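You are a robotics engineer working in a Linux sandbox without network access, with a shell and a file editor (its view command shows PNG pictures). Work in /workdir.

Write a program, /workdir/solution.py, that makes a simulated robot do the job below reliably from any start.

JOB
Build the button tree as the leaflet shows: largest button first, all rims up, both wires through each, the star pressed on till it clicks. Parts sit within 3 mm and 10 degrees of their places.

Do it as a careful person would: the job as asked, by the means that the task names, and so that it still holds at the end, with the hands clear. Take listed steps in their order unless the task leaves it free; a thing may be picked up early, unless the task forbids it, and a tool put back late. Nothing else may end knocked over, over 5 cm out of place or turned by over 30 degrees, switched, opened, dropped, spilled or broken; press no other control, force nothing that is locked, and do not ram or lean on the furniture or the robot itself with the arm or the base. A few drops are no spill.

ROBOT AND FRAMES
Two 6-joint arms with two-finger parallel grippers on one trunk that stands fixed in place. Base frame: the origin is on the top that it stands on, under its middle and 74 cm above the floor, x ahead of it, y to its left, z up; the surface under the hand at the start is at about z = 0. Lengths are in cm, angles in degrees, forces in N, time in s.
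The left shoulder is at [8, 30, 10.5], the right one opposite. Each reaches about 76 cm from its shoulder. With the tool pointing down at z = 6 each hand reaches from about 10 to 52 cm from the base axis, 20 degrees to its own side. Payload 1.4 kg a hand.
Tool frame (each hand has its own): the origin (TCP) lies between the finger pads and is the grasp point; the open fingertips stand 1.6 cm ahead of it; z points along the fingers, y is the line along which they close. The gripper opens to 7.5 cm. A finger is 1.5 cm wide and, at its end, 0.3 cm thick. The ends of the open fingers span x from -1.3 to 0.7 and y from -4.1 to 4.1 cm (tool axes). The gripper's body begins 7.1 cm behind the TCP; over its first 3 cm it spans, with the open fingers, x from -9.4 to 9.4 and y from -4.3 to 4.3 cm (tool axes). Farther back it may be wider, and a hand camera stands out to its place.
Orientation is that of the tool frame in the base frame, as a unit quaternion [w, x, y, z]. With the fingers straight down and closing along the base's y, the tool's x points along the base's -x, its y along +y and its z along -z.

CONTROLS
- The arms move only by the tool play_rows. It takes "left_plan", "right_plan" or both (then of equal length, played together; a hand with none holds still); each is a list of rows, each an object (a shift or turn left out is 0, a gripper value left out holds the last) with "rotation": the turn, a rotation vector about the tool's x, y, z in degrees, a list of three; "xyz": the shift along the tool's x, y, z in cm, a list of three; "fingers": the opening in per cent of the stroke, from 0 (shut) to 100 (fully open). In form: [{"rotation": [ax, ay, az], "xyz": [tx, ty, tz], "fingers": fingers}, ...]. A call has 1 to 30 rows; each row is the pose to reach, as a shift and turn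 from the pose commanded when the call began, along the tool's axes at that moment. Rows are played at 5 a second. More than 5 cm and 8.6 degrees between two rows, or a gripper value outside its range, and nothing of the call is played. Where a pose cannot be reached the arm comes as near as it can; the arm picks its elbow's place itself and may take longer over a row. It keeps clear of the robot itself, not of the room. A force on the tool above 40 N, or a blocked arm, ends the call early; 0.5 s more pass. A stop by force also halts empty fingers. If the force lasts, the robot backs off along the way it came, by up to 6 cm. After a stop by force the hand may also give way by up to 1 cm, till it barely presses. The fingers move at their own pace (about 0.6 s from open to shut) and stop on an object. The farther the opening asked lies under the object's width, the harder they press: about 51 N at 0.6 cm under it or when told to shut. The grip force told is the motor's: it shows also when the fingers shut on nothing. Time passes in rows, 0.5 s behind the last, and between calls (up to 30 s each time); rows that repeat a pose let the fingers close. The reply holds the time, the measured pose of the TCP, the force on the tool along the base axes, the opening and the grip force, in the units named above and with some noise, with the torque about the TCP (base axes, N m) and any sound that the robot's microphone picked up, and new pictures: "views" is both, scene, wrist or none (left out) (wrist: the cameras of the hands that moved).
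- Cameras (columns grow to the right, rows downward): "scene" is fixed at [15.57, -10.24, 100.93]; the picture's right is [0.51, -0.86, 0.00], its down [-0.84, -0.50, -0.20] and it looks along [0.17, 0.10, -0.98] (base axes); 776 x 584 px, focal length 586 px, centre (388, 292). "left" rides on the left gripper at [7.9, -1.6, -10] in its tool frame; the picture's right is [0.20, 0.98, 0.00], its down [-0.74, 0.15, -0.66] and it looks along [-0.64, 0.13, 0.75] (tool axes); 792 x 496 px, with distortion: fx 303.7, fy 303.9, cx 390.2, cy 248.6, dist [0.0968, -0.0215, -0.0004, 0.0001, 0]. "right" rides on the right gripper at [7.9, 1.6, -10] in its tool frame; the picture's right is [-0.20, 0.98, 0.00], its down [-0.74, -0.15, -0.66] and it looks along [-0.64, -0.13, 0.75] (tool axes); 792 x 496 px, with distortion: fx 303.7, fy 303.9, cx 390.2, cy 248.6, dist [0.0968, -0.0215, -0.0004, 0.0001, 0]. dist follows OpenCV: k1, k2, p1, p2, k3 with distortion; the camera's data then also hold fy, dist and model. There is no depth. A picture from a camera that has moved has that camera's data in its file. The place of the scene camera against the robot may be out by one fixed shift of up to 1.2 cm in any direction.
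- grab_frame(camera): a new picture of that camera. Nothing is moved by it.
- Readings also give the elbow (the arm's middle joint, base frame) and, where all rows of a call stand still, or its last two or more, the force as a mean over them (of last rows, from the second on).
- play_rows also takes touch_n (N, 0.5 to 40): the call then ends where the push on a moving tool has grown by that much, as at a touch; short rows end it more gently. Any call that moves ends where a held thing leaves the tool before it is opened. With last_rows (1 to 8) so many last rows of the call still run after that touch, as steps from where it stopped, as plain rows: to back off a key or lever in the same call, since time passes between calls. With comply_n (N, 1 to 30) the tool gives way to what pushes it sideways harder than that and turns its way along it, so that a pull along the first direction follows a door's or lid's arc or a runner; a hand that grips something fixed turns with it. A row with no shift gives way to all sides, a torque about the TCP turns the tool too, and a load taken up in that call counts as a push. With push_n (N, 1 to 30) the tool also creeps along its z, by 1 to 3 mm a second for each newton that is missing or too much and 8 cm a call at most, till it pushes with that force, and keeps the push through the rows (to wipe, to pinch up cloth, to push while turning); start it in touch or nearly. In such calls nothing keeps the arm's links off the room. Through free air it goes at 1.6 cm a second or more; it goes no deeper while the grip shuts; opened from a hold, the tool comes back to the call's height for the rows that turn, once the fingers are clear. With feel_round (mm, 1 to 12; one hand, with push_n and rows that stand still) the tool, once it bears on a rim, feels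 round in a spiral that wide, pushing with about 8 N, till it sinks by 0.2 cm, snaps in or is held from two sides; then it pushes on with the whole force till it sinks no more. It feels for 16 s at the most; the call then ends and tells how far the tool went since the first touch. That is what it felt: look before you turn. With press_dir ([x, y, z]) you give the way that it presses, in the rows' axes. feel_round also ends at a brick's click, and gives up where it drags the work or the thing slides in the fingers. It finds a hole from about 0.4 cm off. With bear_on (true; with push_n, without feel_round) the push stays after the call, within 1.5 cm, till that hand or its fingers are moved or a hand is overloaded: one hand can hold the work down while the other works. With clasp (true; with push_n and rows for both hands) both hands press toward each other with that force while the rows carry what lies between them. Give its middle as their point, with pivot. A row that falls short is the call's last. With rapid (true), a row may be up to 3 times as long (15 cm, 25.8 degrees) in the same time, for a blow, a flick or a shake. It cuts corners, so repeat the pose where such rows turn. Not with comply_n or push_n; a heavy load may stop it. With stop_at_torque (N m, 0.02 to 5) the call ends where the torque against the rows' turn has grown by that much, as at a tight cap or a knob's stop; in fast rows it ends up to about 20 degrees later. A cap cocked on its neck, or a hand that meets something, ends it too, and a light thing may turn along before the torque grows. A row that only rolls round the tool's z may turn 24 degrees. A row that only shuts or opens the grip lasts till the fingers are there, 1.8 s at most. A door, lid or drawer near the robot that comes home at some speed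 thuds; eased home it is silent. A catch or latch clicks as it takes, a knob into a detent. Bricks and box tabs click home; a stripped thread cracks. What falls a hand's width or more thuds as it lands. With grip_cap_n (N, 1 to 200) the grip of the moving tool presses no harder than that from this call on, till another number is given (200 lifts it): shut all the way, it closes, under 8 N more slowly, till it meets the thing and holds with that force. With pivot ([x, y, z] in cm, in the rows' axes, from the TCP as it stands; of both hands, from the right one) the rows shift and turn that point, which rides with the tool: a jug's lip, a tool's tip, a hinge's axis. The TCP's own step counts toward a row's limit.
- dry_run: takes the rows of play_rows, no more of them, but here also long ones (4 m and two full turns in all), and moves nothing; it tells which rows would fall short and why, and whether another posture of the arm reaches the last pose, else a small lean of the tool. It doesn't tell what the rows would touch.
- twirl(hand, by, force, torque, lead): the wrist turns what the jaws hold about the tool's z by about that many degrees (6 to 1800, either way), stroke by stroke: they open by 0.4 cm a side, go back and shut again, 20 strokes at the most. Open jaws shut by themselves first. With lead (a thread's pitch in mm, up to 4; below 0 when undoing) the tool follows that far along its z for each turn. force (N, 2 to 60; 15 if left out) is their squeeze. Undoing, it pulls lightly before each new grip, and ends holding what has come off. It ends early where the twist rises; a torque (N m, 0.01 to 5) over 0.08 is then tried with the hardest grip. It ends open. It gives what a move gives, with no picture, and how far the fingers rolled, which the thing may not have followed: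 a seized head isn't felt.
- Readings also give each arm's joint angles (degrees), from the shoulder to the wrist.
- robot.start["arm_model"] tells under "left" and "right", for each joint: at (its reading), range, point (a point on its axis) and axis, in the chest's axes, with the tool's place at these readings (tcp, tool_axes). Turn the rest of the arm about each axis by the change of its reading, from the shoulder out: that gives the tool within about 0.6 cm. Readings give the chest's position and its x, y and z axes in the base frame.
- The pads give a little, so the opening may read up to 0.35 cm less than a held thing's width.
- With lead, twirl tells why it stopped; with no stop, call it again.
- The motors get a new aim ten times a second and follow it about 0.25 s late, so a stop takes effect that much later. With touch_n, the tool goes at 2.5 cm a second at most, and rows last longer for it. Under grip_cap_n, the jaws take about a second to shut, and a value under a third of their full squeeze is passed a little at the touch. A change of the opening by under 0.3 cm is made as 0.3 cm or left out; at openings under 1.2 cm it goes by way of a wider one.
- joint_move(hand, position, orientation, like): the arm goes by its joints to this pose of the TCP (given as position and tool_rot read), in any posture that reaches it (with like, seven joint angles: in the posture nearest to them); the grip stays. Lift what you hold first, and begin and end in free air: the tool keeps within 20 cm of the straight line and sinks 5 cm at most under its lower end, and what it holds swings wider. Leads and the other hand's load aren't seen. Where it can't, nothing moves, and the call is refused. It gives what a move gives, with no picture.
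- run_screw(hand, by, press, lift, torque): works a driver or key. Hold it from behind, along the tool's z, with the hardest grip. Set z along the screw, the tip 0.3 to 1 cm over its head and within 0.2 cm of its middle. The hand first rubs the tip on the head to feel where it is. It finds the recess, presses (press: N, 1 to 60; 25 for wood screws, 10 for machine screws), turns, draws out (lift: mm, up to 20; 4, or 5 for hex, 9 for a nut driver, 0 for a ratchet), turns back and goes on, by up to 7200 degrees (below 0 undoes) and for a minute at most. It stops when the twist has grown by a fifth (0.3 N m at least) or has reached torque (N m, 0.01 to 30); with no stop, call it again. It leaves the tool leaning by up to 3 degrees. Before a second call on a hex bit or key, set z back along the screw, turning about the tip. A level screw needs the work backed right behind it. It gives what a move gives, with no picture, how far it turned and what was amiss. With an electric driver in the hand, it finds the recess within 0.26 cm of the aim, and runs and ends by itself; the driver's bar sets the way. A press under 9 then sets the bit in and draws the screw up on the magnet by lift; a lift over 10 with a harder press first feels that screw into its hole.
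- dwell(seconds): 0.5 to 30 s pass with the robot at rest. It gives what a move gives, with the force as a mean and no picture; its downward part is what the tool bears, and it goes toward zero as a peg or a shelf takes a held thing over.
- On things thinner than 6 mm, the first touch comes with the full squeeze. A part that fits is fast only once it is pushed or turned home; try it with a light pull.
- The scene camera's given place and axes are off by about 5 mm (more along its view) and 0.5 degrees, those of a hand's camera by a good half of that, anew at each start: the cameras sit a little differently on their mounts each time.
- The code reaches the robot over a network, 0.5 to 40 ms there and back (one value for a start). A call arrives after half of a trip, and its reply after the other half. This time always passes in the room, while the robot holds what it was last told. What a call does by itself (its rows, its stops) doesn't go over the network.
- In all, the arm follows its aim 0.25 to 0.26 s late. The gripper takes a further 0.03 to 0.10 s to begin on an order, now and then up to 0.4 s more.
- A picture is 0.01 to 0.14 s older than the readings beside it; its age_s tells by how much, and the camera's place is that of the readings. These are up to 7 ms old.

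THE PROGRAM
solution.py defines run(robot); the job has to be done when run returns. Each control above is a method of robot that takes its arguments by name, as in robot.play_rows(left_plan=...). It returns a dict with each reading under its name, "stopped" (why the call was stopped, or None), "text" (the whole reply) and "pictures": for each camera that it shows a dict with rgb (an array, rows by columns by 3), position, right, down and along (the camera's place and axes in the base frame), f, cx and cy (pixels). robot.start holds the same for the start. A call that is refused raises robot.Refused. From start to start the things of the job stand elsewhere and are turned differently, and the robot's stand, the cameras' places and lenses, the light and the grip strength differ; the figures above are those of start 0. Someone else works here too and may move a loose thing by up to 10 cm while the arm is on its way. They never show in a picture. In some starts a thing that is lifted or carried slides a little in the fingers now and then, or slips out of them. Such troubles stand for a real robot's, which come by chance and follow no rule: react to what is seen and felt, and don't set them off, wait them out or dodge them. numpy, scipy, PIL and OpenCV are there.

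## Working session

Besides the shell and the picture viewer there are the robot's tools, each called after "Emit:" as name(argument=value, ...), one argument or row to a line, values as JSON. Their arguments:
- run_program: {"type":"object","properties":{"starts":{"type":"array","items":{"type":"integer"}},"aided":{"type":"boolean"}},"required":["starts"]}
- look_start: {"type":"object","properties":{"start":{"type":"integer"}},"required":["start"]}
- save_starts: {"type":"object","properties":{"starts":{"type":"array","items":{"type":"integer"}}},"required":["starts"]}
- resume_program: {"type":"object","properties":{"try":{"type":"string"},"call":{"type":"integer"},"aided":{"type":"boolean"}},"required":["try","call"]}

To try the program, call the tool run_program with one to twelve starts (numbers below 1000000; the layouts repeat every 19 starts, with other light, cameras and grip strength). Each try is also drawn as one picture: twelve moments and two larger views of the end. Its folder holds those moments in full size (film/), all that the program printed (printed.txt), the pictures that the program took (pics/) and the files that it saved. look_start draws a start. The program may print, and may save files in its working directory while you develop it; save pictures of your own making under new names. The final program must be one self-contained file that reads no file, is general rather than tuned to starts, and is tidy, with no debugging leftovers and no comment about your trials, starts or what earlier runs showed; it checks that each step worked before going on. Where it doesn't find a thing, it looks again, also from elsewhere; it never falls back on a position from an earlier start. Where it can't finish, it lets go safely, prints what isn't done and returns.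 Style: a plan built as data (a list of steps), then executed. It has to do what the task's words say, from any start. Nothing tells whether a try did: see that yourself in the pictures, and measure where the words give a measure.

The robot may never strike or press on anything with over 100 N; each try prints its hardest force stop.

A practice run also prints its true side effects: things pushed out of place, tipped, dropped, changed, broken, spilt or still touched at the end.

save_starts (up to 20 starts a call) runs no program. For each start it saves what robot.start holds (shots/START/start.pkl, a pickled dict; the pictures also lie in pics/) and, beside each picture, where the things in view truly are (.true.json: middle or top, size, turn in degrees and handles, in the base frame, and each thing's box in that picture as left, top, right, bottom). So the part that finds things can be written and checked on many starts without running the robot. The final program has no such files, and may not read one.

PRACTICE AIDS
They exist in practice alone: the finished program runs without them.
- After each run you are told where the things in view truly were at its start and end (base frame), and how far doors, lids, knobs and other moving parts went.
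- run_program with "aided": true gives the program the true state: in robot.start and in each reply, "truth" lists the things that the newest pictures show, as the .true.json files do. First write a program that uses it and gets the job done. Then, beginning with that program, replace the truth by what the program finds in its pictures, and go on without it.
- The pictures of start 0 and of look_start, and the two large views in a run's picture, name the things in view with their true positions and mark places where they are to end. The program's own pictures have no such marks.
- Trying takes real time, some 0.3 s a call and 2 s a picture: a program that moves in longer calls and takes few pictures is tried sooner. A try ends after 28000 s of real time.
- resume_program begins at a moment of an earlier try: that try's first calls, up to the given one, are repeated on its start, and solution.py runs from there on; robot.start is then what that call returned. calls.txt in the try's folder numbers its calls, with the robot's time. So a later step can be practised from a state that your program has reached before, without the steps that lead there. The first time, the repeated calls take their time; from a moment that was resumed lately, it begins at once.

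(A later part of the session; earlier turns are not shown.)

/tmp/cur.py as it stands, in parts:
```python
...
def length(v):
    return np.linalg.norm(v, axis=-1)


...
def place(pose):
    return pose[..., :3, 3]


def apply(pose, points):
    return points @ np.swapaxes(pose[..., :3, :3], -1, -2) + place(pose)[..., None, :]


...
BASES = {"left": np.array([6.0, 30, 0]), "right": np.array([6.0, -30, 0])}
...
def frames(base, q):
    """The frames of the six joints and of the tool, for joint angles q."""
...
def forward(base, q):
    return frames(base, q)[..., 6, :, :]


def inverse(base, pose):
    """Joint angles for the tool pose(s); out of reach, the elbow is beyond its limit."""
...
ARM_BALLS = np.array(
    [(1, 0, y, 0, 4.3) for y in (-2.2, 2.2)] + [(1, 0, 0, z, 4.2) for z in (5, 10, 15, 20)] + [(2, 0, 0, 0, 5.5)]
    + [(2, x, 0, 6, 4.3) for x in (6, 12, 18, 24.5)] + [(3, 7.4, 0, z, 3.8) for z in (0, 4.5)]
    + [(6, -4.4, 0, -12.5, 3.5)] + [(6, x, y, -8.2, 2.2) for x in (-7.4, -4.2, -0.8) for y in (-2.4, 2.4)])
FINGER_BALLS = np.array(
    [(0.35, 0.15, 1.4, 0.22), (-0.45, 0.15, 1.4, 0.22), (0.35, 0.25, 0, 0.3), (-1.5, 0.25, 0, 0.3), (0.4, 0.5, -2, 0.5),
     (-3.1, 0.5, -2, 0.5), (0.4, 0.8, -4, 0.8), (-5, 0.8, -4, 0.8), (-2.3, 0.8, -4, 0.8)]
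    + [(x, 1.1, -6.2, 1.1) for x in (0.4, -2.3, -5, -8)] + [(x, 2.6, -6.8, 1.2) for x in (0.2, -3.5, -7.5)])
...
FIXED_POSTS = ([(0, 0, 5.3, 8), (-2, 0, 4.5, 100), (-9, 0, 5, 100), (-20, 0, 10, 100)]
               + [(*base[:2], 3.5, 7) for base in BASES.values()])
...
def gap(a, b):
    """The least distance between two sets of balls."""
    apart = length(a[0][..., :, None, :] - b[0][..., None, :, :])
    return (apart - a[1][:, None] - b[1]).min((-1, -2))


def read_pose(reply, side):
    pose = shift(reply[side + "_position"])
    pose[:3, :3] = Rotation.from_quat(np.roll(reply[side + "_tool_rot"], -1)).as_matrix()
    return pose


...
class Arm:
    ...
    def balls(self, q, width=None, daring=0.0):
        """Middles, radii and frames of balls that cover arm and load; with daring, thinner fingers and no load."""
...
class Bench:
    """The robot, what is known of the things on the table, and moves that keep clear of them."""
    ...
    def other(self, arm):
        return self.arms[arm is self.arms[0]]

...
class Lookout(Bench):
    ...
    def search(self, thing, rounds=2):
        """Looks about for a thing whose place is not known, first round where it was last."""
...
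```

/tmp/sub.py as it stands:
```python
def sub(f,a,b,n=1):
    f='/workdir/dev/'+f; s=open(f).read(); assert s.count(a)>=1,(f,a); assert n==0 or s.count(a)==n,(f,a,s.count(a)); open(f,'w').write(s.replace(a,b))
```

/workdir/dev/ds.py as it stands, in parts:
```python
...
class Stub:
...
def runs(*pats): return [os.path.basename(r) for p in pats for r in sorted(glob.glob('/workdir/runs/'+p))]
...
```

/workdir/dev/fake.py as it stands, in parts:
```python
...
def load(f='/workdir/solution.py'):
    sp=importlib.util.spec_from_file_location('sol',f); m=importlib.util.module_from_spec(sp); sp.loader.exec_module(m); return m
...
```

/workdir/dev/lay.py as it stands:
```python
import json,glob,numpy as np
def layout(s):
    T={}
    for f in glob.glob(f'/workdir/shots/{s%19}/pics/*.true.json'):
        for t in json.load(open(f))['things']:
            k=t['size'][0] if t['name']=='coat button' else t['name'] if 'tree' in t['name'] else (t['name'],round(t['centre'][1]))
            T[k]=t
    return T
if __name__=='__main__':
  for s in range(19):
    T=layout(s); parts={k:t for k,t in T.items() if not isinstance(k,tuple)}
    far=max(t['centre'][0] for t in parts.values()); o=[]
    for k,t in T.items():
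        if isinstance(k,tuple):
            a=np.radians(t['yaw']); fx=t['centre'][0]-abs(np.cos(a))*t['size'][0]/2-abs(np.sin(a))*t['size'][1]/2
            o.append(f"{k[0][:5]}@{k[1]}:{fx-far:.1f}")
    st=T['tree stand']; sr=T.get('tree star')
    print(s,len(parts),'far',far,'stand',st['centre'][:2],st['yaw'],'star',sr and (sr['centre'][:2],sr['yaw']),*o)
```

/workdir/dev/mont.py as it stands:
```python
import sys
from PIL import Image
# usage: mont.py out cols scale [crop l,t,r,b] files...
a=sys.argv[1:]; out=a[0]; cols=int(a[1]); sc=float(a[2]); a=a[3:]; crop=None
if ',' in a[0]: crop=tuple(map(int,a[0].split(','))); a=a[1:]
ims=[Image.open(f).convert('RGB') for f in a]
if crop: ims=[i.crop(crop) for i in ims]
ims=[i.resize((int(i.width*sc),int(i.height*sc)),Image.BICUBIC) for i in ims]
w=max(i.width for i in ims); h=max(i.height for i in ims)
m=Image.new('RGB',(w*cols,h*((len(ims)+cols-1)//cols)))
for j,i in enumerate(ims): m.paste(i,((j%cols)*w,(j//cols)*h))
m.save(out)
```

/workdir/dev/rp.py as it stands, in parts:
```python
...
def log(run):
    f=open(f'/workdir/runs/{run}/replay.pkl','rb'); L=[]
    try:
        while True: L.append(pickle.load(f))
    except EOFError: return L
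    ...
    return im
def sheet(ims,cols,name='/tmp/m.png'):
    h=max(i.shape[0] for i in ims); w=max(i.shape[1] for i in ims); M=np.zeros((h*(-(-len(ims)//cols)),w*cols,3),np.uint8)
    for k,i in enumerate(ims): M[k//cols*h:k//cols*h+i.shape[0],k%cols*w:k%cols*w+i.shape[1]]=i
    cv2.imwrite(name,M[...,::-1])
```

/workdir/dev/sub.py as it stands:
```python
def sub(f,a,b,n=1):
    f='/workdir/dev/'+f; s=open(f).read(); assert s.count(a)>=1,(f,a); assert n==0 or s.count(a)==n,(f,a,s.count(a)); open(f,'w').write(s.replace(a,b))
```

```bash
cd /workdir/dev && export OMP_NUM_THREADS=1 && cat > body.py <<'E'
from ds import *
import re
def data():
    F,Cc=[],[]
    for r in runs('020_*'):
        out,rest=pickle.load(open(f'/workdir/runs/{r}/dry.pkl','rb'))
        for side,aims,w,t in out:
            if t.startswith('refused'): continue
            m=re.match(r'\w+ hand would fall short: row ([\d, ]+) \(row \d+: (.*?);',t)
            k=30
            if m:
                k=int(m.group(1).split(',')[0])-1
                if 'body' in m.group(2): Cc.append((side,aims[k],w,k,t))
                else: print(t[:200])
            F+=[(side,q,w) for q in aims[max(0,min(k-8,14)):max(0,k-(2 if m else 0))][::-1][::2]]
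    return F,Cc
if __name__=='__main__':
    F,Cc=data(); print(len(F),len(Cc))
    b=Bench(Stub(log('018_start2'))); A={a.side:a for a in b.arms}
    def parts(side,q,w):
        a=A[side]; m,r,l=a.balls(q,w*.075); o=b.other(a); mo,ro,lo=o.balls(o.rest,7.5)
        outer,inner=l==6,l<=2
        D=length(m[outer][:,None]-m[inner])-r[outer][:,None]-r[inner]; i,j=np.unravel_index(D.argmin(),D.shape)
        post=[]
        for px,py,rad,top in FIXED_POSTS:
            be,ab=np.hypot(m[:,0]-px,m[:,1]-py)-rad,m[:,2]-top
            d=(np.where((be>0)&(ab>0),np.hypot(be,ab),np.maximum(be,ab))-r)[l>1]; post.append((d.min(),np.flatnonzero(l>1)[d.argmin()]))
        return D.min(),np.flatnonzero(outer)[i],np.flatnonzero(inner)[j],min(post[:4]),min(post[4:]),gap((m,r),(mo,ro))
    PC=[parts(*c[:3]) for c in Cc]; PF=[parts(*f) for f in F]
    for name,k in (('self',lambda p:p[0]),('trunk',lambda p:p[3][0]),('foot',lambda p:p[4][0]),('other',lambda p:p[5])):
        print(name,'free min pct',np.percentile([k(p) for p in PF],[0,1,5,20]))
    import collections
    G=collections.defaultdict(list)
    for c,p in zip(Cc,PC):
        v=[p[0],p[3][0],p[4][0],p[5]]; k=int(np.argmin(v))
        G[(['self','trunk','foot','other'][k],)+((int(p[1]),int(p[2])) if k==0 else (int(p[2+k][1]),) if k<3 else ())].append(v[k])
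    for k in sorted(G): print(k,len(G[k]),np.percentile(G[k],[0,50,100]))
E
python3 body.py; python3 -c "
from dv import *
print(len(FINGER_BALLS)*2); [print(i+32,b) for i,b in enumerate(ARM_BALLS)]"
```

```text
left hand would fall short: row 24, 25, 26, 27, 28, 29, 30 (row 24: the arm would meet the other arm; short by 0.9 cm and 1.0 degrees; no clear posture reaches the last pose from here)
right hand would fall short: row 13, 14, 15, 16, 17, 18, 19, 20, 21, 22, 23, 24, 25, 26, 27, 28, 29, 30 (row 13: joint 6 at its end (1 is at the shoulder); short by 0.9 cm and 125.0 degrees; no clear 
right hand would fall short: row 13, 28, 29, 30 (row 13: joint 4 at its end (1 is at the shoulder); short by 1.6 cm and 221.0 degrees; no clear posture reaches the last pose from here)
right hand would fall short: row 14, 15, 16, 17, 18, 19, 20, 21, 22, 23, 24, 25, 26, 27, 28, 29, 30 (row 14: joint 4 at its end (1 is at the shoulder); short by 1.6 cm and 186.0 degrees; another postu
right hand would fall short: row 12 (row 12: joint 4 at its end (1 is at the shoulder); short by 3.3 cm and 233.0 degrees; another posture of the arm reaches the last pose)
right hand would fall short: row 28, 29, 30 (row 28: joint 4 at its end (1 is at the shoulder); short by 0.3 cm and 185.0 degrees; another posture of the arm reaches the last pose)
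left hand would fall short: row 14, 15, 16, 17, 18, 19, 20, 21, 22, 23, 24, 25, 26, 27, 28, 29, 30 (row 14: joint 6 at its end (1 is at the shoulder); short by 1.9 cm and 135.0 degrees; another postur
left hand would fall short: row 23 (row 23: the arm would meet the other arm; short by 0.4 cm and 292.0 degrees; another posture of the arm reaches the last pose)
right hand would fall short: row 25, 26, 27, 28, 29, 30 (row 25: the arm would meet the other arm; short by 0.5 cm and 1.0 degrees; no clear posture reaches the last pose from here; it does with the t
left hand would fall short: row 28, 29, 30 (row 28: the arm would meet the other arm; short by 0.8 cm and 1.0 degrees; another posture of the arm reaches the last pose)
right hand would fall short: row 21, 27, 28, 29, 30 (row 21: the arm would meet the other arm; short by 0.5 cm and 248.0 degrees; no clear posture reaches the last pose from here)
left hand would fall short: row 14, 15, 16, 17, 18, 19, 20, 21, 22, 23, 24, 25, 26, 27, 28, 29, 30 (row 14: joint 4 at its end (1 is at the shoulder); short by 3.5 cm and 189.0 degrees; another postur
right hand would fall short: row 13, 14, 15, 16, 17, 18, 19, 20, 21, 22, 23, 24, 25, 26, 27, 28, 29, 30 (row 13: joint 4 at its end (1 is at the shoulder); short by 2.4 cm and 170.0 degrees; no clear 
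left hand would fall short: row 25, 26, 27, 28, 29, 30 (row 25: the arm would meet the other arm; short by 0.5 cm and 1.0 degrees; no clear posture reaches the last pose from here)
right hand would fall short: row 14, 29, 30 (row 14: joint 4 at its end (1 is at the shoulder); short by 4.4 cm and 237.0 degrees; no clear posture reaches the last pose from here; it does with the to
left hand would fall short: row 26, 27, 28, 29, 30 (row 26: the arm would meet the other arm; short by 0.6 cm and 0.0 degrees; no clear posture reaches the last pose from here; it does with the tool t
right hand would fall short: row 12, 13, 14, 15, 16, 17, 18, 19, 20, 21, 22, 23, 24, 25, 26, 27, 28, 29, 30 (row 12: joint 4 at its end (1 is at the shoulder); short by 1.1 cm and 151.0 degrees; anoth
left hand would fall short: row 25, 26, 27, 28, 29, 30 (row 25: the arm would meet the other arm; short by 0.7 cm and 1.0 degrees; no clear posture reaches the last pose from here)
left hand would fall short: row 14, 15, 16, 17, 18, 19, 20, 21, 22, 23, 24, 25, 26, 27, 28, 29, 30 (row 14: joint 6 at its end (1 is at the shoulder); short by 1.3 cm and 143.0 degrees; another postur
left hand would fall short: row 13 (row 13: joint 4 at its end (1 is at the shoulder); short by 3.5 cm and 211.0 degrees; another posture of the arm reaches the last pose)
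right hand would fall short: row 14, 15, 16, 17, 18, 19, 20, 21, 22, 23, 24, 25, 26, 27, 28, 29, 30 (row 14: joint 4 at its end (1 is at the shoulder); short by 2.2 cm and 167.0 degrees; another postu
right hand would fall short: row 29, 30 (row 29: the arm would meet the other arm; short by 0.6 cm and 1.0 degrees; no clear posture reaches the last pose from here; it does with the tool turned by [-
left hand would fall short: row 12 (row 12: joint 4 at its end (1 is at the shoulder); short by 2.5 cm and 216.0 degrees; another posture of the arm reaches the last pose)
left hand would fall short: row 13, 14, 15, 16, 17, 18, 19, 20, 21, 22, 23, 24, 25, 26, 27, 28, 29, 30 (row 13: joint 4 at its end (1 is at the shoulder); short by 3.4 cm and 195.0 degrees; another po
left hand would fall short: row 25, 26, 27, 28, 29, 30 (row 25: the arm would meet the other arm; short by 2.1 cm and 3.0 degrees; no clear posture reaches the last pose from here; it does with the to
left hand would fall short: row 14, 24 (row 14: joint 4 at its end (1 is at the shoulder); short by 2.8 cm and 233.0 degrees; another posture of the arm reaches the last pose)
right hand would fall short: row 18 (row 18: joint 4 at its end (1 is at the shoulder); short by 0.4 cm and 232.0 degrees; another posture of the arm reaches the last pose)
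left hand would fall short: row 27, 28, 29, 30 (row 27: the arm would meet the other arm; short by 0.6 cm and 1.0 degrees; no clear posture reaches the last pose from here; it does with the tool turne
right hand would fall short: row 17, 18, 19, 20, 21, 22, 23, 24, 25, 26, 27, 28, 29, 30 (row 17: joint 6 at its end (1 is at the shoulder); short by 0.3 cm and 154.0 degrees; another posture of the ar
right hand would fall short: row 28 (row 28: joint 4 at its end (1 is at the shoulder); short by 0.4 cm and 181.0 degrees; another posture of the arm reaches the last pose)
right hand would fall short: row 14, 15, 16, 17, 18, 19, 20, 21, 22, 23, 24 (row 14: joint 6 at its end (1 is at the shoulder); short by 0.9 cm and 137.0 degrees; another posture of the arm reaches th
right hand would fall short: row 25, 26, 27, 28, 29, 30 (row 25: the arm would meet the other arm; short by 1.5 cm and 2.0 degrees; no clear posture reaches the last pose from here)
right hand would fall short: row 13, 30 (row 13: joint 4 at its end (1 is at the shoulder); short by 4.3 cm and 234.0 degrees; no clear posture reaches the last pose from here; it does with the tool t
right hand would fall short: row 14, 15, 16, 17, 18, 19, 20, 21, 22, 23, 24, 25, 26, 27, 28, 29, 30 (row 14: joint 4 at its end (1 is at the shoulder); short by 2.5 cm and 163.0 degrees; another postu
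right hand would fall short: row 22 (row 22: joint 4 at its end (1 is at the shoulder); short by 0.3 cm and 202.0 degrees; another posture of the arm reaches the last pose)
right hand would fall short: row 13, 21 (row 13: joint 4 at its end (1 is at the shoulder); short by 1.6 cm and 239.0 degrees; another posture of the arm reaches the last pose)
left hand would fall short: row 14, 15, 16, 17, 18, 19, 20, 21, 22, 23, 24, 25, 26, 27, 28, 29, 30 (row 14: joint 4 at its end (1 is at the shoulder); short by 3.6 cm and 187.0 degrees; no clear postu
left hand would fall short: row 14, 15, 16, 17, 18, 19, 20, 21, 22, 23, 24, 25, 26, 27, 28, 29, 30 (row 14: joint 4 at its end (1 is at the shoulder); short by 3.4 cm and 180.0 degrees; another postur
left hand would fall short: row 13, 14, 15, 16, 17, 18, 19, 20, 21, 22, 23, 24, 25, 26, 27, 28, 29, 30 (row 13: joint 6 at its end (1 is at the shoulder); short by 1.5 cm and 150.0 degrees; no clear p
left hand would fall short: row 14, 15 (row 14: joint 4 at its end (1 is at the shoulder); short by 2.0 cm and 238.0 degrees; another posture of the arm reaches the last pose)
left hand would fall short: row 26, 27, 28, 29, 30 (row 26: the arm would meet the other arm; short by 0.3 cm and 0.0 degrees; no clear posture reaches the last pose from here; it does with the tool t
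left hand would fall short: row 14, 15, 16, 17, 18, 19, 20, 21, 22, 23, 24, 25, 26, 27, 28, 29, 30 (row 14: joint 6 at its end (1 is at the shoulder); short by 2.1 cm and 133.0 degrees; another postur
left hand would fall short: row 25, 26, 27, 28, 29, 30 (row 25: the arm would meet the other arm; short by 0.7 cm and 0.0 degrees; no clear posture reaches the last pose from here; it does with the to
right hand would fall short: row 14 (row 14: joint 4 at its end (1 is at the shoulder); short by 2.2 cm and 262.0 degrees; another posture of the arm reaches the last pose)
left hand would fall short: row 13, 14, 15, 16, 17, 18, 19, 20, 21, 22, 23, 24, 25, 26, 27, 28, 29, 30 (row 13: joint 6 at its end (1 is at the shoulder); short by 0.9 cm and 131.0 degrees; another po
left hand would fall short: row 27, 28, 29, 30 (row 27: the arm would meet the other arm; short by 1.1 cm and 1.0 degrees; no clear posture reaches the last pose from here; it does with the tool turne
left hand would fall short: row 14, 15, 16, 17, 18, 19, 20, 21, 22, 23, 24, 25, 26, 27, 28, 29, 30 (row 14: joint 4, 6 at its end (1 is at the shoulder); short by 0.9 cm and 140.0 degrees; another pos
left hand would fall short: row 13, 29, 30 (row 13: joint 4 at its end (1 is at the shoulder); short by 2.0 cm and 250.0 degrees; no clear posture reaches the last pose from here)
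right hand would fall short: row 18, 19, 20, 21, 22, 23, 24, 25, 26, 27, 28, 29, 30 (row 18: joint 6 at its end (1 is at the shoulder); short by 0.5 cm and 121.0 degrees; another posture of the arm re
left hand would fall short: row 26, 27, 28, 29, 30 (row 26: joint 4 at its end (1 is at the shoulder); short by 0.5 cm and 208.0 degrees; another posture of the arm reaches the last pose)
right hand would fall short: row 27, 28, 29, 30 (row 27: joint 6 at its end (1 is at the shoulder); short by 0.3 cm and 98.0 degrees; another posture of the arm reaches the last pose)
left hand would fall short: row 24, 25, 26, 27, 28, 29, 30 (row 24: the arm would meet the other arm; short by 0.5 cm and 1.0 degrees; another posture of the arm reaches the last pose)
left hand would fall short: row 13, 14, 15, 16, 17, 18, 19, 20, 21, 22, 23, 24, 25, 26, 27, 28, 29, 30 (row 13: joint 4 at its end (1 is at the shoulder); short by 1.7 cm and 177.0 degrees; another po
right hand would fall short: row 18, 19, 20, 21, 22, 23, 24, 25, 26, 27, 28, 29, 30 (row 18: joint 6 at its end (1 is at the shoulder); short by 0.4 cm and 158.0 degrees; another posture of the arm re
right hand would fall short: row 25 (row 25: the arm would meet the other arm; short by 0.9 cm and 257.0 degrees; another posture of the arm reaches the last pose)
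left hand would fall short: row 24, 25, 26, 27, 28, 29, 30 (row 24: joint 6 at its end (1 is at the shoulder); short by 0.4 cm and 151.0 degrees; another posture of the arm reaches the last pose)
right hand would fall short: row 13 (row 13: joint 4 at its end (1 is at the shoulder); short by 4.8 cm and 268.0 degrees; another posture of the arm reaches the last pose)
left hand would fall short: row 29, 30 (row 29: the arm would meet the other arm; short by 0.8 cm and 1.0 degrees; no clear posture reaches the last pose from here; it does with the tool turned by [-1
left hand would fall short: row 12, 13, 14, 15, 16, 17, 18, 19, 20, 21, 22, 23, 24, 25, 26, 27, 28, 29, 30 (row 12: joint 4 at its end (1 is at the shoulder); short by 1.1 cm and 177.0 degrees; no cle
left hand would fall short: row 13, 14, 15, 16, 17, 18, 19, 20, 21, 22, 23, 24, 25, 26, 27, 28, 29, 30 (row 13: joint 4 at its end (1 is at the shoulder); short by 1.5 cm and 216.0 degrees; another po
left hand would fall short: row 13 (row 13: joint 4 at its end (1 is at the shoulder); short by 2.6 cm and 231.0 degrees; another posture of the arm reaches the last pose)
right hand would fall short: row 13, 14, 15, 16, 17, 18, 19, 20, 21, 22, 23, 24, 25, 26, 27, 28, 29, 30 (row 13: joint 4 at its end (1 is at the shoulder); short by 1.4 cm and 194.0 degrees; another p
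right hand would fall short: row 20, 21, 22, 23, 24, 25, 26, 27, 28, 29, 30 (row 20: the arm would meet the other arm; short by 0.7 cm and 1.0 degrees; no clear posture reaches the last pose from here
right hand would fall short: row 14, 28 (row 14: joint 4 at its end (1 is at the shoulder); short by 2.2 cm and 238.0 degrees; another posture of the arm reaches the last pose)
right hand would fall short: row 14, 15, 16, 17, 18, 19, 20 (row 14: joint 6 at its end (1 is at the shoulder); short by 0.9 cm and 146.0 degrees; another posture of the arm reaches the last pose)
right hand would fall short: row 13 (row 13: joint 4 at its end (1 is at the shoulder); short by 3.4 cm and 216.0 degrees; another posture of the arm reaches the last pose)
right hand would fall short: row 12, 13, 14, 15, 16, 17, 18, 19, 20, 21, 22, 23, 24, 25, 26, 27, 28, 29, 30 (row 12: joint 4 at its end (1 is at the shoulder); short by 1.3 cm and 201.0 degrees; anoth
left hand would fall short: row 27, 28, 29, 30 (row 27: joint 6 at its end (1 is at the shoulder); short by 0.4 cm and 150.0 degrees; no clear posture reaches the last pose from here; it does with the
right hand would fall short: row 28, 29, 30 (row 28: the arm would meet the other arm; short by 0.6 cm and 1.0 degrees; no clear posture reaches the last pose from here)
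right hand would fall short: row 20, 21, 22, 23, 24, 25, 26, 27, 28, 29, 30 (row 20: the arm would meet the other arm; short by 1.3 cm and 1.0 degrees; no clear posture reaches the last pose from here
right hand would fall short: row 21, 22, 23, 24, 25, 26, 27, 28, 29, 30 (row 21: the arm would meet the other arm; short by 1.3 cm and 1.0 degrees; no clear posture reaches the last pose from here; it
left hand would fall short: row 30 (row 30: the arm would meet the other arm; short by 1.0 cm and 1.0 degrees; no clear posture reaches the last pose from here; it does with the tool turned by [-6.0, 
left hand would fall short: row 17, 18, 19, 20, 21, 22, 23, 24, 25, 26, 27, 28, 29, 30 (row 17: the arm would meet the other arm; short by 0.5 cm and 1.0 degrees; no clear posture reaches the last pos
left hand would fall short: row 14 (row 14: joint 4 at its end (1 is at the shoulder); short by 3.3 cm and 195.0 degrees; another posture of the arm reaches the last pose)
left hand would fall short: row 14, 15, 16, 17, 18, 19, 20, 21, 22, 23, 24, 25, 26, 27, 28, 29, 30 (row 14: joint 4 at its end (1 is at the shoulder); short by 3.2 cm and 175.0 degrees; no clear postu
left hand would fall short: row 12 (row 12: joint 4 at its end (1 is at the shoulder); short by 2.9 cm and 243.0 degrees; another posture of the arm reaches the last pose)
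left hand would fall short: row 14, 15, 16, 17, 18, 19, 20, 21, 22, 23, 24, 25, 26, 27, 28, 29, 30 (row 14: joint 6 at its end (1 is at the shoulder); short by 1.9 cm and 136.0 degrees; another postur
right hand would fall short: row 14, 15, 16, 17, 18, 19, 20, 21, 22, 23, 24, 25, 26, 27, 28, 29, 30 (row 14: joint 4, 6 at its end (1 is at the shoulder); short by 0.9 cm and 149.0 degrees; another po
left hand would fall short: row 13, 14, 15, 16, 17, 18, 19, 20, 21, 22, 23, 24, 25, 26, 27, 28, 29, 30 (row 13: joint 4 at its end (1 is at the shoulder); short by 1.0 cm and 151.0 degrees; another po
right hand would fall short: row 14, 15, 16, 17, 18, 19, 20, 21, 22, 23, 24, 25, 26, 27, 28, 29, 30 (row 14: joint 4, 6 at its end (1 is at the shoulder); short by 1.8 cm and 140.0 degrees; another po
right hand would fall short: row 11, 29, 30 (row 11: joint 4 at its end (1 is at the shoulder); short by 1.8 cm and 219.0 degrees; no clear posture reaches the last pose from here; it does with the to
right hand would fall short: row 30 (row 30: the arm would meet the other arm; short by 0.8 cm and 2.0 degrees; no clear posture reaches the last pose from here; it does with the tool turned by [7.0, 
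right hand would fall short: row 19, 20, 21, 22, 23, 24, 25, 26, 27, 28, 29, 30 (row 19: joint 6 at its end (1 is at the shoulder); short by 0.5 cm and 153.0 degrees; another posture of the arm reache
right hand would fall short: row 12, 13, 14, 15, 16, 17, 18, 19, 20, 21, 22, 23, 24, 25, 26, 27, 28, 29, 30 (row 12: joint 4 at its end (1 is at the shoulder); short by 2.0 cm and 202.0 degrees; anoth
left hand would fall short: row 21, 22, 23, 24, 25, 26, 27, 28, 29, 30 (row 21: joint 4 at its end (1 is at the shoulder); short by 0.6 cm and 191.0 degrees; another posture of the arm reaches the las
right hand would fall short: row 22, 23, 24, 25, 26, 27, 28, 29, 30 (row 22: the arm would meet the other arm; short by 0.9 cm and 1.0 degrees; no clear posture reaches the last pose from here)
left hand would fall short: row 14, 15, 16, 17, 18, 19, 20, 21, 22, 23, 24, 25, 26, 27, 28, 29, 30 (row 14: joint 6 at its end (1 is at the shoulder); short by 2.0 cm and 138.0 degrees; another postur
right hand would fall short: row 30 (row 30: the arm would meet the other arm; short by 0.4 cm and 1.0 degrees; no clear posture reaches the last pose from here; it does with the tool turned by [-5.0,
right hand would fall short: row 14, 19 (row 14: joint 4 at its end (1 is at the shoulder); short by 2.3 cm and 262.0 degrees; another posture of the arm reaches the last pose)
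right hand would fall short: row 12 (row 12: joint 4 at its end (1 is at the shoulder); short by 2.7 cm and 235.0 degrees; another posture of the arm reaches the last pose)
right hand would fall short: row 14 (row 14: joint 4 at its end (1 is at the shoulder); short by 2.8 cm and 255.0 degrees; another posture of the arm reaches the last pose)
right hand would fall short: row 18, 19, 20, 21, 22, 23, 24, 25, 26, 27, 28, 29, 30 (row 18: joint 6 at its end (1 is at the shoulder); short by 0.2 cm and 143.0 degrees; another posture of the arm re
right hand would fall short: row 26, 27, 28, 29, 30 (row 26: the arm would meet the other arm; short by 0.9 cm and 1.0 degrees; no clear posture reaches the last pose from here; it does with the tool 
right hand would fall short: row 14, 15, 16, 17, 18, 19, 20, 21, 22, 23, 24, 25, 26, 27, 28, 29, 30 (row 14: joint 6 at its end (1 is at the shoulder); short by 1.6 cm and 139.0 degrees; another postu
left hand would fall short: row 20, 21, 22, 23, 24, 25, 26, 27, 28, 29, 30 (row 20: joint 4 at its end (1 is at the shoulder); short by 0.8 cm and 342.0 degrees; no clear posture reaches the last pose
left hand would fall short: row 14, 15, 16, 17, 18, 19, 20, 21, 22, 23, 24, 25, 26, 27, 28, 29, 30 (row 14: joint 6 at its end (1 is at the shoulder); short by 2.2 cm and 130.0 degrees; another postur
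right hand would fall short: row 13 (row 13: the arm can't take that pose from this posture; short by 4.6 cm and 259.0 degrees; another posture of the arm reaches the last pose)
left hand would fall short: row 24, 25, 26, 27, 28, 29, 30 (row 24: the arm would meet the other arm; short by 0.5 cm and 1.0 degrees; no clear posture reaches the last pose from here; it does with th
right hand would fall short: row 30 (row 30: the arm would meet the other arm; short by 0.9 cm and 1.0 degrees; no clear posture reaches the last pose from here; it does with the tool turned by [23.0,
left hand would fall short: row 14, 15, 16, 17, 18, 19, 20, 21, 22, 23, 24, 25, 26, 27, 28, 29, 30 (row 14: joint 6 at its end (1 is at the shoulder); short by 2.0 cm and 141.0 degrees; another postur
right hand would fall short: row 13 (row 13: joint 4 at its end (1 is at the shoulder); short by 3.1 cm and 243.0 degrees; another posture of the arm reaches the last pose)
left hand would fall short: row 17 (row 17: the arm can't take that pose from this posture; short by 0.6 cm and 270.0 degrees; another posture of the arm reaches the last pose)
right hand would fall short: row 14, 15, 16, 17, 18, 19, 20, 21, 22, 23, 24, 25, 26, 27, 28, 29, 30 (row 14: joint 4 at its end (1 is at the shoulder); short by 3.0 cm and 175.0 degrees; another postu
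left hand would fall short: row 29, 30 (row 29: the arm would meet the other arm; short by 0.6 cm and 1.0 degrees; no clear posture reaches the last pose from here; it does with the tool turned by [-1
right hand would fall short: row 26, 27, 28, 29, 30 (row 26: the arm would meet the other arm; short by 0.4 cm and 1.0 degrees; no clear posture reaches the last pose from here; it does with the tool 
right hand would fall short: row 14, 15, 16, 17, 18, 19, 20, 21, 22, 23, 24, 25, 26, 27, 28, 29, 30 (row 14: joint 4, 6 at its end (1 is at the shoulder); short by 1.4 cm and 128.0 degrees; another po
left hand would fall short: row 11, 27, 28, 29, 30 (row 11: joint 4 at its end (1 is at the shoulder); short by 3.3 cm and 246.0 degrees; no clear posture reaches the last pose from here; it does with
right hand would fall short: row 14, 15, 16, 17, 18, 19, 20, 21, 22, 23, 24, 25, 26, 27, 28, 29, 30 (row 14: joint 6 at its end (1 is at the shoulder); short by 1.6 cm and 134.0 degrees; another postu
left hand would fall short: row 13 (row 13: joint 4 at its end (1 is at the shoulder); short by 1.2 cm and 220.0 degrees; another posture of the arm reaches the last pose)
left hand would fall short: row 14, 15, 16, 17, 18, 19, 20, 21, 22, 23, 24, 25, 26, 27, 28, 29, 30 (row 14: joint 4, 6 at its end (1 is at the shoulder); short by 2.1 cm and 143.0 degrees; another pos
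left hand would fall short: row 14, 15, 16, 17, 18, 19, 20, 21, 22, 23, 24, 25, 26, 27, 28, 29, 30 (row 14: joint 4 at its end (1 is at the shoulder); short by 1.3 cm and 194.0 degrees; another postur
left hand would fall short: row 11, 12, 13, 14, 15, 16, 17, 18, 19, 20, 21, 22, 23, 24, 25, 26, 27, 28, 29, 30 (row 11: joint 4, 6 at its end (1 is at the shoulder); short by 1.4 cm and 167.0 degrees;
left hand would fall short: row 13, 14, 15, 16, 17, 18, 19, 20, 21, 22, 23, 24, 25, 26, 27, 28, 29, 30 (row 13: joint 4 at its end (1 is at the shoulder); short by 2.8 cm and 185.0 degrees; no clear p
left hand would fall short: row 15, 16, 17, 18, 19, 20, 21, 22, 23, 24, 25, 26, 27, 28, 29, 30 (row 15: joint 6 at its end (1 is at the shoulder); short by 0.2 cm and 124.0 degrees; no clear posture r
left hand would fall short: row 12, 13, 14, 15, 16, 17, 18, 19, 20, 21, 22, 23, 24, 25, 26, 27, 28, 29, 30 (row 12: joint 4 at its end (1 is at the shoulder); short by 1.7 cm and 195.0 degrees; no cle
right hand would fall short: row 19, 20, 21, 22, 23, 24, 25, 26, 27, 28, 29, 30 (row 19: joint 6 at its end (1 is at the shoulder); short by 0.5 cm and 148.0 degrees; another posture of the arm reache
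left hand would fall short: row 29, 30 (row 29: the arm would meet the other arm; short by 1.2 cm and 1.0 degrees; no clear posture reaches the last pose from here; it does with the tool turned by [-1
right hand would fall short: row 22, 23, 24, 25, 26, 27, 28, 29, 30 (row 22: the arm would meet the other arm; short by 0.4 cm and 0.0 degrees; no clear posture reaches the last pose from here)
left hand would fall short: row 14, 15, 16, 17, 18, 19, 20, 21, 22, 23, 24, 25, 26, 27, 28, 29, 30 (row 14: joint 4 at its end (1 is at the shoulder); short by 1.4 cm and 158.0 degrees; another postur
left hand would fall short: row 13 (row 13: joint 4 at its end (1 is at the shoulder); short by 1.5 cm and 210.0 degrees; another posture of the arm reaches the last pose)
right hand would fall short: row 19, 20, 21, 22, 23, 24, 25, 26, 27, 28, 29, 30 (row 19: joint 4 at its end (1 is at the shoulder); short by 0.5 cm and 216.0 degrees; another posture of the arm reache
12782 306
self free min pct [-0.97 -0.11  0.76  2.17]
trunk free min pct [-1.58 -0.52  0.79  2.88]
foot free min pct [0.66 3.9  5.44 7.58]
other free min pct [-1.66  1.53  3.76 11.04]
('foot', 52) 1 [0.53 0.53 0.53]
('other',) 17 [-0.96  1.47  2.65]
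('self', 0, 33) 1 [1.47 1.47 1.47]
('self', 1, 32) 1 [1.76 1.76 1.76]
('self', 4, 33) 3 [-0.45  0.19  1.65]
('self', 5, 32) 1 [0.59 0.59 0.59]
('self', 6, 33) 1 [-0.5 -0.5 -0.5]
('self', 8, 32) 1 [0.31 0.31 0.31]
('self', 8, 33) 3 [0.44 0.45 0.57]
('self', 9, 32) 5 [0.16 1.4  3.18]
('self', 9, 33) 3 [0.04 0.27 0.41]
('self', 10, 33) 1 [0.11 0.11 0.11]
('self', 12, 33) 1 [0.21 0.21 0.21]
('self', 13, 33) 1 [0.41 0.41 0.41]
('self', 15, 32) 1 [0.34 0.34 0.34]
('self', 26, 32) 4 [0.02 1.9  2.72]
('self', 26, 33) 14 [-0.86  1.41  3.08]
('self', 26, 34) 1 [2.27 2.27 2.27]
('self', 27, 32) 7 [-0.25  1.15  3.55]
('self', 27, 33) 17 [-0.66  0.87  3.22]
('self', 28, 32) 2 [0.54 1.28 2.02]
('self', 29, 32) 1 [0.25 0.25 0.25]
('self', 30, 32) 3 [-0.99  2.36  2.49]
('self', 30, 34) 1 [0.02 0.02 0.02]
('self', 31, 33) 3 [-0.14  0.7   2.7 ]
('self', 45, 42) 23 [2.39 3.69 3.73]
('self', 50, 32) 1 [0.55 0.55 0.55]
('self', 51, 32) 3 [0.34 1.28 3.23]
('self', 51, 33) 2 [0.09 0.4  0.71]
('self', 52, 32) 31 [-0.62  0.16  2.59]
('self', 52, 33) 23 [-0.74  0.2   3.43]
('self', 52, 34) 38 [-0.93  0.01  2.25]
('self', 52, 35) 13 [-0.68  0.74  2.85]
('self', 53, 32) 1 [-0.13 -0.13 -0.13]
('trunk', 0) 3 [0.21 0.51 1.2 ]
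('trunk', 1) 5 [-0.6   0.26  1.8 ]
('trunk', 2) 5 [-0.28  0.05  2.47]
('trunk', 3) 2 [0.61 0.85 1.09]
('trunk', 6) 2 [-0.44  1.01  2.46]
('trunk', 7) 1 [1.21 1.21 1.21]
('trunk', 8) 2 [-0.74  0.15  1.05]
('trunk', 11) 1 [-0.43 -0.43 -0.43]
('trunk', 13) 1 [1.11 1.11 1.11]
('trunk', 14) 1 [-0.88 -0.88 -0.88]
('trunk', 24) 3 [-0.91  2.3   3.28]
('trunk', 25) 3 [-1.48 -0.09  0.24]
('trunk', 26) 2 [0.28 0.66 1.05]
('trunk', 30) 7 [-0.9   0.59  3.22]
('trunk', 31) 6 [-0.95  0.56  3.18]
('trunk', 38) 1 [-1.13 -1.13 -1.13]
('trunk', 39) 1 [2.22 2.22 2.22]
('trunk', 40) 5 [-0.48  0.16  3.04]
('trunk', 41) 3 [0.59 1.14 1.87]
('trunk', 44) 7 [-1.34 -0.62  3.01]
('trunk', 46) 2 [1.26 2.33 3.41]
('trunk', 47) 1 [1.21 1.21 1.21]
('trunk', 52) 13 [-3.35 -0.08  3.14]
32
32 [ 1.   0.  -2.2  0.   4.3]
33 [1.  0.  2.2 0.  4.3]
34 [1.  0.  0.  5.  4.2]
35 [ 1.   0.   0.  10.   4.2]
36 [ 1.   0.   0.  15.   4.2]
37 [ 1.   0.   0.  20.   4.2]
38 [2.  0.  0.  0.  5.5]
39 [2.  6.  0.  6.  4.3]
40 [ 2.  12.   0.   6.   4.3]
41 [ 2.  18.   0.   6.   4.3]
42 [ 2.  24.5  0.   6.   4.3]
43 [3.  7.4 0.  0.  3.8]
44 [3.  7.4 0.  4.5 3.8]
45 [  6.   -4.4   0.  -12.5   3.5]
46 [ 6.  -7.4 -2.4 -8.2  2.2]
47 [ 6.  -7.4  2.4 -8.2  2.2]
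48 [ 6.  -4.2 -2.4 -8.2  2.2]
49 [ 6.  -4.2  2.4 -8.2  2.2]
50 [ 6.  -0.8 -2.4 -8.2  2.2]
51 [ 6.  -0.8  2.4 -8.2  2.2]
```

```bash
cd /workdir/dev && export OMP_NUM_THREADS=1 && python3 - <<'E'
from sub import sub
sub('body.py',"else: print(t[:200])","else: continue")
sub('body.py',"if 'body' in m.group(2): Cc","if 'body' in m.group(2) and float(re.search(r'and ([\\d.]+) degrees',t).group(1))<12: Cc")
sub('body.py',"a.balls(q,w*.075)","a.balls(q,7.5 if w>0 else -w)")
E
cat >> body.py <<'E'
    print('real')
    for r in runs('019_*'):
        L=log(r)
        for n,e in enumerate(L):
            if e[0]=='play_rows' and ('out of reach' in e[2]['text']):
                side=list(e[1])[0].split('_')[0]; q=inverse(BASES[side],read_pose(e[2],side)); w=e[2][side+'_width']
                p=parts(side,q,-w); p2=parts(side,q,1); print(r,n,w,'self %.1f'%p[0],p[1:3],'open %.1f'%p2[0],'trunk %.1f %d'%p[3],'other %.1f'%p[5])
E
python3 body.py | sed 's/np.int64//g' | awk '{ if ($0 ~ /^\(/) { n=split($0,a,")"); split(a[n],c," "); if (c[1]>=3) print } else print }'
```

```text
12281 287
self free min pct [-0.97 -0.17  0.65  1.94]
trunk free min pct [-1.72 -0.69  0.52  2.58]
foot free min pct [0.66 3.71 5.14 7.18]
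other free min pct [-1.66  1.39  3.49 10.96]
('other',) 22 [-0.96  1.18  2.66]
('self', 4, 33) 3 [-0.45  0.19  0.27]
('self', 8, 33) 3 [0.44 0.45 0.57]
('self', 9, 32) 5 [0.16 0.66 3.18]
('self', 9, 33) 3 [0.04 0.27 0.41]
('self', 13, 33) 3 [0.41 1.46 2.06]
('self', 26, 32) 11 [-0.01  0.59  2.25]
('self', 26, 33) 11 [-0.86  1.28  2.36]
('self', 27, 32) 8 [-0.25  0.65  3.55]
('self', 27, 33) 20 [-0.66  0.93  2.67]
('self', 30, 32) 3 [-0.99  0.1   1.35]
('self', 31, 33) 3 [-0.14  0.7   1.11]
('self', 45, 42) 5 [2.42 3.7  3.73]
('self', 52, 32) 31 [-0.62  0.16  2.59]
('self', 52, 33) 20 [-0.74  0.05  2.43]
('self', 52, 34) 33 [-0.93 -0.1   1.37]
('self', 52, 35) 11 [-0.68  0.1   2.85]
('trunk', 0) 5 [-1.81 -0.23  3.34]
('trunk', 1) 4 [-0.6   0.19  1.8 ]
('trunk', 2) 5 [-1.42  0.05  2.47]
('trunk', 30) 7 [-1.75 -0.64  1.63]
('trunk', 31) 8 [-1.22 -0.27  3.18]
('trunk', 40) 4 [-0.48  0.09  3.04]
('trunk', 44) 6 [-1.34 -0.63  1.35]
('trunk', 52) 13 [-3.35 -0.08  3.14]
real
019_start11 492 6.12 self 3.2 ((27), (32)) open 2.7 trunk 3.5 28 other 32.3
019_start14 87 7.06 self 1.0 ((52), (33)) open 0.9 trunk 8.7 25 other 31.3
019_start14 92 7.06 self 1.2 ((26), (32)) open 1.0 trunk 8.2 25 other 30.7
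019_start2 478 4.22 self 1.6 ((52), (35)) open 1.6 trunk 5.6 31 other 26.1
019_start4 744 7.46 self 0.2 ((8), (33)) open 0.2 trunk 6.1 31 other 33.9
019_start4 745 7.46 self 0.3 ((8), (33)) open 0.3 trunk 6.0 31 other 33.9
019_start4 783 7.46 self 1.3 ((0), (32)) open 1.3 trunk 10.8 27 other 35.8
019_start4 877 7.46 self 1.1 ((0), (33)) open 1.1 trunk 8.7 27 other 34.2
019_start4 1205 7.46 self 0.5 ((8), (33)) open 0.4 trunk 6.1 31 other 34.2
019_start4 1298 7.46 self -0.4 ((4), (32)) open -0.4 trunk 6.1 44 other 33.8
019_start4 1339 7.46 self 0.6 ((8), (33)) open 0.6 trunk 5.9 31 other 33.8
019_start6 85 7.1 self 3.7 ((45), (42)) open 3.7 trunk 3.0 40 other 1.8
019_start6 94 7.1 self -0.4 ((26), (32)) open -0.6 trunk 12.2 24 other 36.7
019_start7 249 5.59 self 1.1 ((27), (33)) open 0.5 trunk 15.3 38 other 41.8
019_start7 261 5.59 self 0.6 ((27), (33)) open -0.1 trunk 19.4 38 other 45.8
```

```bash
cd /workdir/dev && export OMP_NUM_THREADS=1 && cat > body2.py <<'E'
from body import *
F,Cc=data()
b=Bench(Stub(log('018_start2'))); A={a.side:a for a in b.arms}
def prep(S):
    q=np.array([s[1] for s in S]); sg=np.array([1 if s[0]=='left' else -1 for s in S])
    return q*np.c_[sg,sg**2,sg**2,sg**2,sg,sg]
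a=A['left']; QF,QC=prep(F),prep(Cc)
def others(q):
    m,r,l=a.balls(q,7.5); o=b.other(a); mo,ro,lo=o.balls(o.rest,7.5)
    be=lambda px,py,rad,top:(lambda be,ab:(np.where((be>0)&(ab>0),np.hypot(be,ab),np.maximum(be,ab))-r)[:,l>1].min(1))(np.hypot(m[...,0]-px,m[...,1]-py)-rad,m[...,2]-top)
    return np.min([be(*p) for p in FIXED_POSTS[:4]],0),gap((m,r),(mo,ro)),gap((m[:,l==6],r[l==6]),(m[:,l<=1],r[l<=1]))
t,o,s=others(QC); selfc=(s<t)&(s<o)&(s<4); print('self cases',selfc.sum(),'rest: trunk',np.sort(t[~selfc&(t<o)]).round(1)[::3],'other',np.sort(o[~selfc&(t>=o)]).round(1))
QC=QC[selfc]; QF=QF[others(QF)[2]<5]; print(len(QF))
sC,sF=others(QC)[2],others(QF)[2]
for th in (0,.5,1,1.5,2,2.5,3): print(th,'missed',(sC>th).sum(),'free blocked',(sF<th).sum())
# hand balls in tool frame (mirrored flag), inner balls in frame 0 / 1
H=np.array([(8.5,-1.6,-10.8,1.9),(5.2,-1.6,-11.2,1.3),(0,3.9,1.2,.5),(-1.5,4.1,-1,.6),(-4,4.5,-3.5,.8),(-8,4.8,-6.2,1.1),(-7.5,6.3,-6.8,1.2),(0.2,6.3,-6.8,1.2),(-7.4,2.4,-8.2,2.2),(-.8,2.4,-8.2,2.2)],float); mir=np.r_[0,0,np.ones(8)].astype(bool)
I=np.array([(0,0,3,3.5),(2,2.2,10.5,4.3),(0,0,5,4.2),(0,0,10,4.2),(0,0,15,4.2),(0,0,20,4.2)],float); fr=np.array([0,0,1,1,1,1]); mi=np.array([0,1,0,0,0,0],bool)
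Q=np.vstack([QC,QF]); y=np.r_[np.ones(len(QC)),-np.ones(len(QF))]; CH=frames(a.base,Q)
def gaps(H,I):
    h=np.vstack([H,H[mir]*[1,-1,1,1]]); i=np.vstack([I,I[mi]*[1,-1,1,1]]); f=np.r_[fr,fr[mi]]
    hw=apply(CH[:,6],h[:,:3]); iw=np.einsum('nkij,kj->nki',CH[:,f,:3,:3],i[:,:3])+CH[:,f,:3,3]
    D=length(hw[:,:,None]-iw[:,None])-h[:,3][:,None]-i[:,3]; return D.reshape(len(D),-1).min(1)
from scipy.optimize import least_squares
x0=np.r_[H.ravel(),I.ravel()]
def un(x): return x[:H.size].reshape(H.shape),x[H.size:].reshape(I.shape)
def res(x):
    g=gaps(*un(x)); return np.r_[np.where(y>0,np.maximum(g+.3,0)*2+np.minimum(g+1.2,0)*.3,np.minimum(g,0)),(x-x0)*.3]
x=least_squares(res,x0,loss='soft_l1',f_scale=.4,max_nfev=25).x; H2,I2=un(x); print(H2.round(1)); print(I2.round(1)); g=gaps(H2,I2)
for th in (-.5,0,.3,.5,1,1.5,2): print(th,'missed',(g[y>0]>th).sum(),'free blocked',(g[y<0]<th).sum())
print(QC[g[y>0]>.5].round(),g[y>0][g[y>0]>.5])
E
time python3 body2.py
```

```text
self cases 196 rest: trunk [-3.4 -1.6 -1.3 -1.1 -1.1 -1.  -0.9 -0.7 -0.6 -0.5 -0.4 -0.3 -0.2 -0.1 -0.   0.1  0.5  0.8  1.3  1.8  2.3  2.5  3.2] other [-1.  -0.1  0.2  0.2  0.4  0.5  0.6  0.6  0.8  0.8  1.1  1.3  1.4  1.4  1.5  1.5  1.6  1.9  1.9  2.1  2.7  2.7]
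5634
0 missed 134 free blocked 187
0.5 missed 81 free blocked 477
1 missed 52 free blocked 1025
1.5 missed 37 free blocked 1739
2 missed 25 free blocked 2559
2.5 missed 13 free blocked 3348
3 missed 6 free blocked 3986Traceback (most recent call last):
  File "/workdir/dev/body2.py", line 29, in <module>
    x=least_squares(res,x0,loss='soft_l1',f_scale=.4,max_nfev=25).x; H2,I2=un(x); print(H2.round(1)); print(I2.round(1)); g=gaps(H2,I2)
      ~~~~~~~~~~~~~^^^^^^^^^^^^^^^^^^^^^^^^^^^^^^^^^^^^^^^^^^^^^^
    return func(*args, **kwargs)
    vector_fun = VectorFunction(
        fun_wrapped,
    ...<6 lines>...
        workers=workers
    )
    self._update_fun()
    ~~~~~~~~~~~~~~~~^^
    self.f = self.fun_wrapped(xp_copy(self.x))
             ~~~~~~~~~~~~~~~~^^^^^^^^^^^^^^^^^
    return np.atleast_1d(self.fun(x))
                         ~~~~~~~~^^^
    return self.f(x, *self.args, **self.kwargs)
           ~~~~~~^^^^^^^^^^^^^^^^^^^^^^^^^^^^^^
  File "/workdir/dev/body2.py", line 28, in res
    g=gaps(*un(x)); return np.r_[np.where(y>0,np.maximum(g+.3,0)*2+np.minimum(g+1.2,0)*.3,np.minimum(g,0)),(x-x0)*.3]
  File "/workdir/dev/body2.py", line 22, in gaps
    hw=apply(CH[:,6],h[:,:3]); iw=np.einsum('nkij,kj->nki',CH[:,f,:3,:3],i[:,:3])+CH[:,f,:3,3]
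                                  ~~~~~~~~~~~~~~~~~~~~~~~~~~~~~~~~~~~~~~~~~~~~~~~^~~~~~~~~~~~~
ValueError: operands could not be broadcast together with shapes (5830,7,3) (7,5830,3) 

real	0m3.832s
user	0m2.798s
sys	0m0.996s
```

```bash
cd /workdir/dev && export OMP_NUM_THREADS=1 && sed -i 's/CH\[:,f,:3,:3\]/CH[:,f][...,:3,:3]/; s/CH\[:,f,:3,3\]/CH[:,f][...,:3,3]/' body2.py && time python3 body2.py | tail -n +10
```

```text
[[  8.4  -1.7 -10.3   1.9]
 [  5.4  -1.2 -11.    0.8]
 [  0.2   3.   -1.2   1.2]
 [ -1.4   4.   -1.3   0.4]
 [ -4.    4.5  -3.5   0.8]
 [ -8.    4.8  -6.2   1.1]
 [ -6.8   7.9  -6.4   0.6]
 [  1.8   7.2  -2.9  -0.4]
 [ -7.4   2.4  -8.2   2.2]
 [ -1.2   3.1  -7.8   2.7]]
[[-0.  -0.   3.   3.5]
 [ 4.3  1.1  8.9  3.3]
 [-0.4  0.7  3.8  4.9]
 [ 1.4  0.2 10.2  2.7]
 [ 0.   0.  15.   4.2]
 [ 0.   0.  20.   4.2]]
-0.5 missed 122 free blocked 87
0 missed 68 free blocked 301
0.3 missed 51 free blocked 511
0.5 missed 36 free blocked 682
1 missed 17 free blocked 1254
1.5 missed 7 free blocked 1977
2 missed 5 free blocked 2725
[[ -81.   -6.   39.   75.   10.   29.]
 [  72.  -34.   61.   43.  -45.   54.]
 [ -95.  -54.   75.   15.   14.   29.]
 [  88.  -15.   58.   51.  -37.  -78.]
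 [ -89.  -35.   56.   55.    8.  -49.]
 [ -93.  -51.   62.   68.   69.  -80.]
 [ -65.    9.   36.   76.  -11.   -5.]
 [ -70.  -10.   41.   72.  -12.  -24.]
 [-123.  -32.   49.   77.   33. -114.]
 [ -80.  -20.   45.   66.   -8.   57.]
 [ -85.  -20.   51.   57.    2.  -55.]
 [  70.   -5.   39.   74.    1.   40.]
 [ -85.  -29.   48.   72.    5.  -97.]
 [ -95.  -29.   52.   64.    8.   63.]
 [  64.  -22.   56.   57.   -1.  -52.]
 [ -60.    7.   44.   69.    0.  -14.]
 [  39.  -24.   47.   74.    1.   76.]
 [-136.  -60.   75.   20.   24.   -0.]
 [ -73.   -4.   39.   79.    5.  -20.]
 [  71.  -34.   56.   58.   -6.   74.]
 [  46.    8.   42.   78.   24.   38.]
 [ -82.  -25.   51.   61.    4.   39.]
 [ -81.  -29.   61.   29.   58.  -22.]
 [-125.  -23.   46.   71.   -1.  -25.]
 [  53.   -4.   40.   72.    9.   48.]
 [-108.  -30.   47.   66.    4.  -36.]
 [  68.  -24.   48.   73.    5.   91.]
 [ -76.  -51.   68.   40.   -5.   43.]
 [ -86.  -24.   48.   62.    2.  -48.]
 [  52.   -3.   40.   75.   13.   33.]
 [ -46.    0.   41.   73.   -6.  -67.]
 [ 102.  -17.   46.   70.   -1.  -80.]
 [ -65.  -13.   41.   77.    5.  -16.]
 [ 111.  -24.   50.   63.  -10.  -21.]
 [-135.  -20.   51.   64.   22.  -55.]
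 [ -85.   -7.   42.   68.    4.   24.]] [1.11 1.1  2.17 1.41 1.53 0.99 2.31 1.28 0.62 0.74 1.89 1.04 0.97 0.58 0.88 1.25 0.89 0.65 0.71 1.48 0.95 0.5  2.04 0.81 0.97 0.81 1.05 0.94 0.91 0.58 2.13 2.19 1.12 1.15 0.73 0.79]
real	0m52.934s
user	0m45.083s
sys	0m7.786s
```

```bash
cd /workdir/dev && export OMP_NUM_THREADS=1 && sed -n '1,/^sC,sF/p' body2.py > body3.py && cat >> body3.py <<'E'
import matplotlib; matplotlib.use('Agg'); import matplotlib.pyplot as plt
f,ax=plt.subplots(1,3,figsize=(16,5.5))
for Q,S,c,sz in ((QF[::3],sF[::3],'0.7',3),(QC,sC,None,22)):
    ax[0].scatter(Q[:,0],S,c=c or 'r',s=sz)
    ax[1].scatter(Q[:,5],S,c=c or 'r',s=sz)
    ax[2].scatter(place(forward(a.base,Q))[:,2],S,c=c or 'r',s=sz)
for x,t in zip(ax,('J1','J6','z')): x.set_title(t); x.set_ylim(-1.2,4)
plt.tight_layout(); plt.savefig('/tmp/m.png',dpi=80)
E
python3 body3.py 2>&1 | tail -2; python3 mont.py /tmp/n.png 3 0.7 ../shots/0/pics/*scene.png ../shots/2/pics/*scene.png ../shots/5/pics/*scene.png
```

```text
    ^^^^^^^^^^^^^^^^^
ModuleNotFoundError: No module named 'matplotlib'
```

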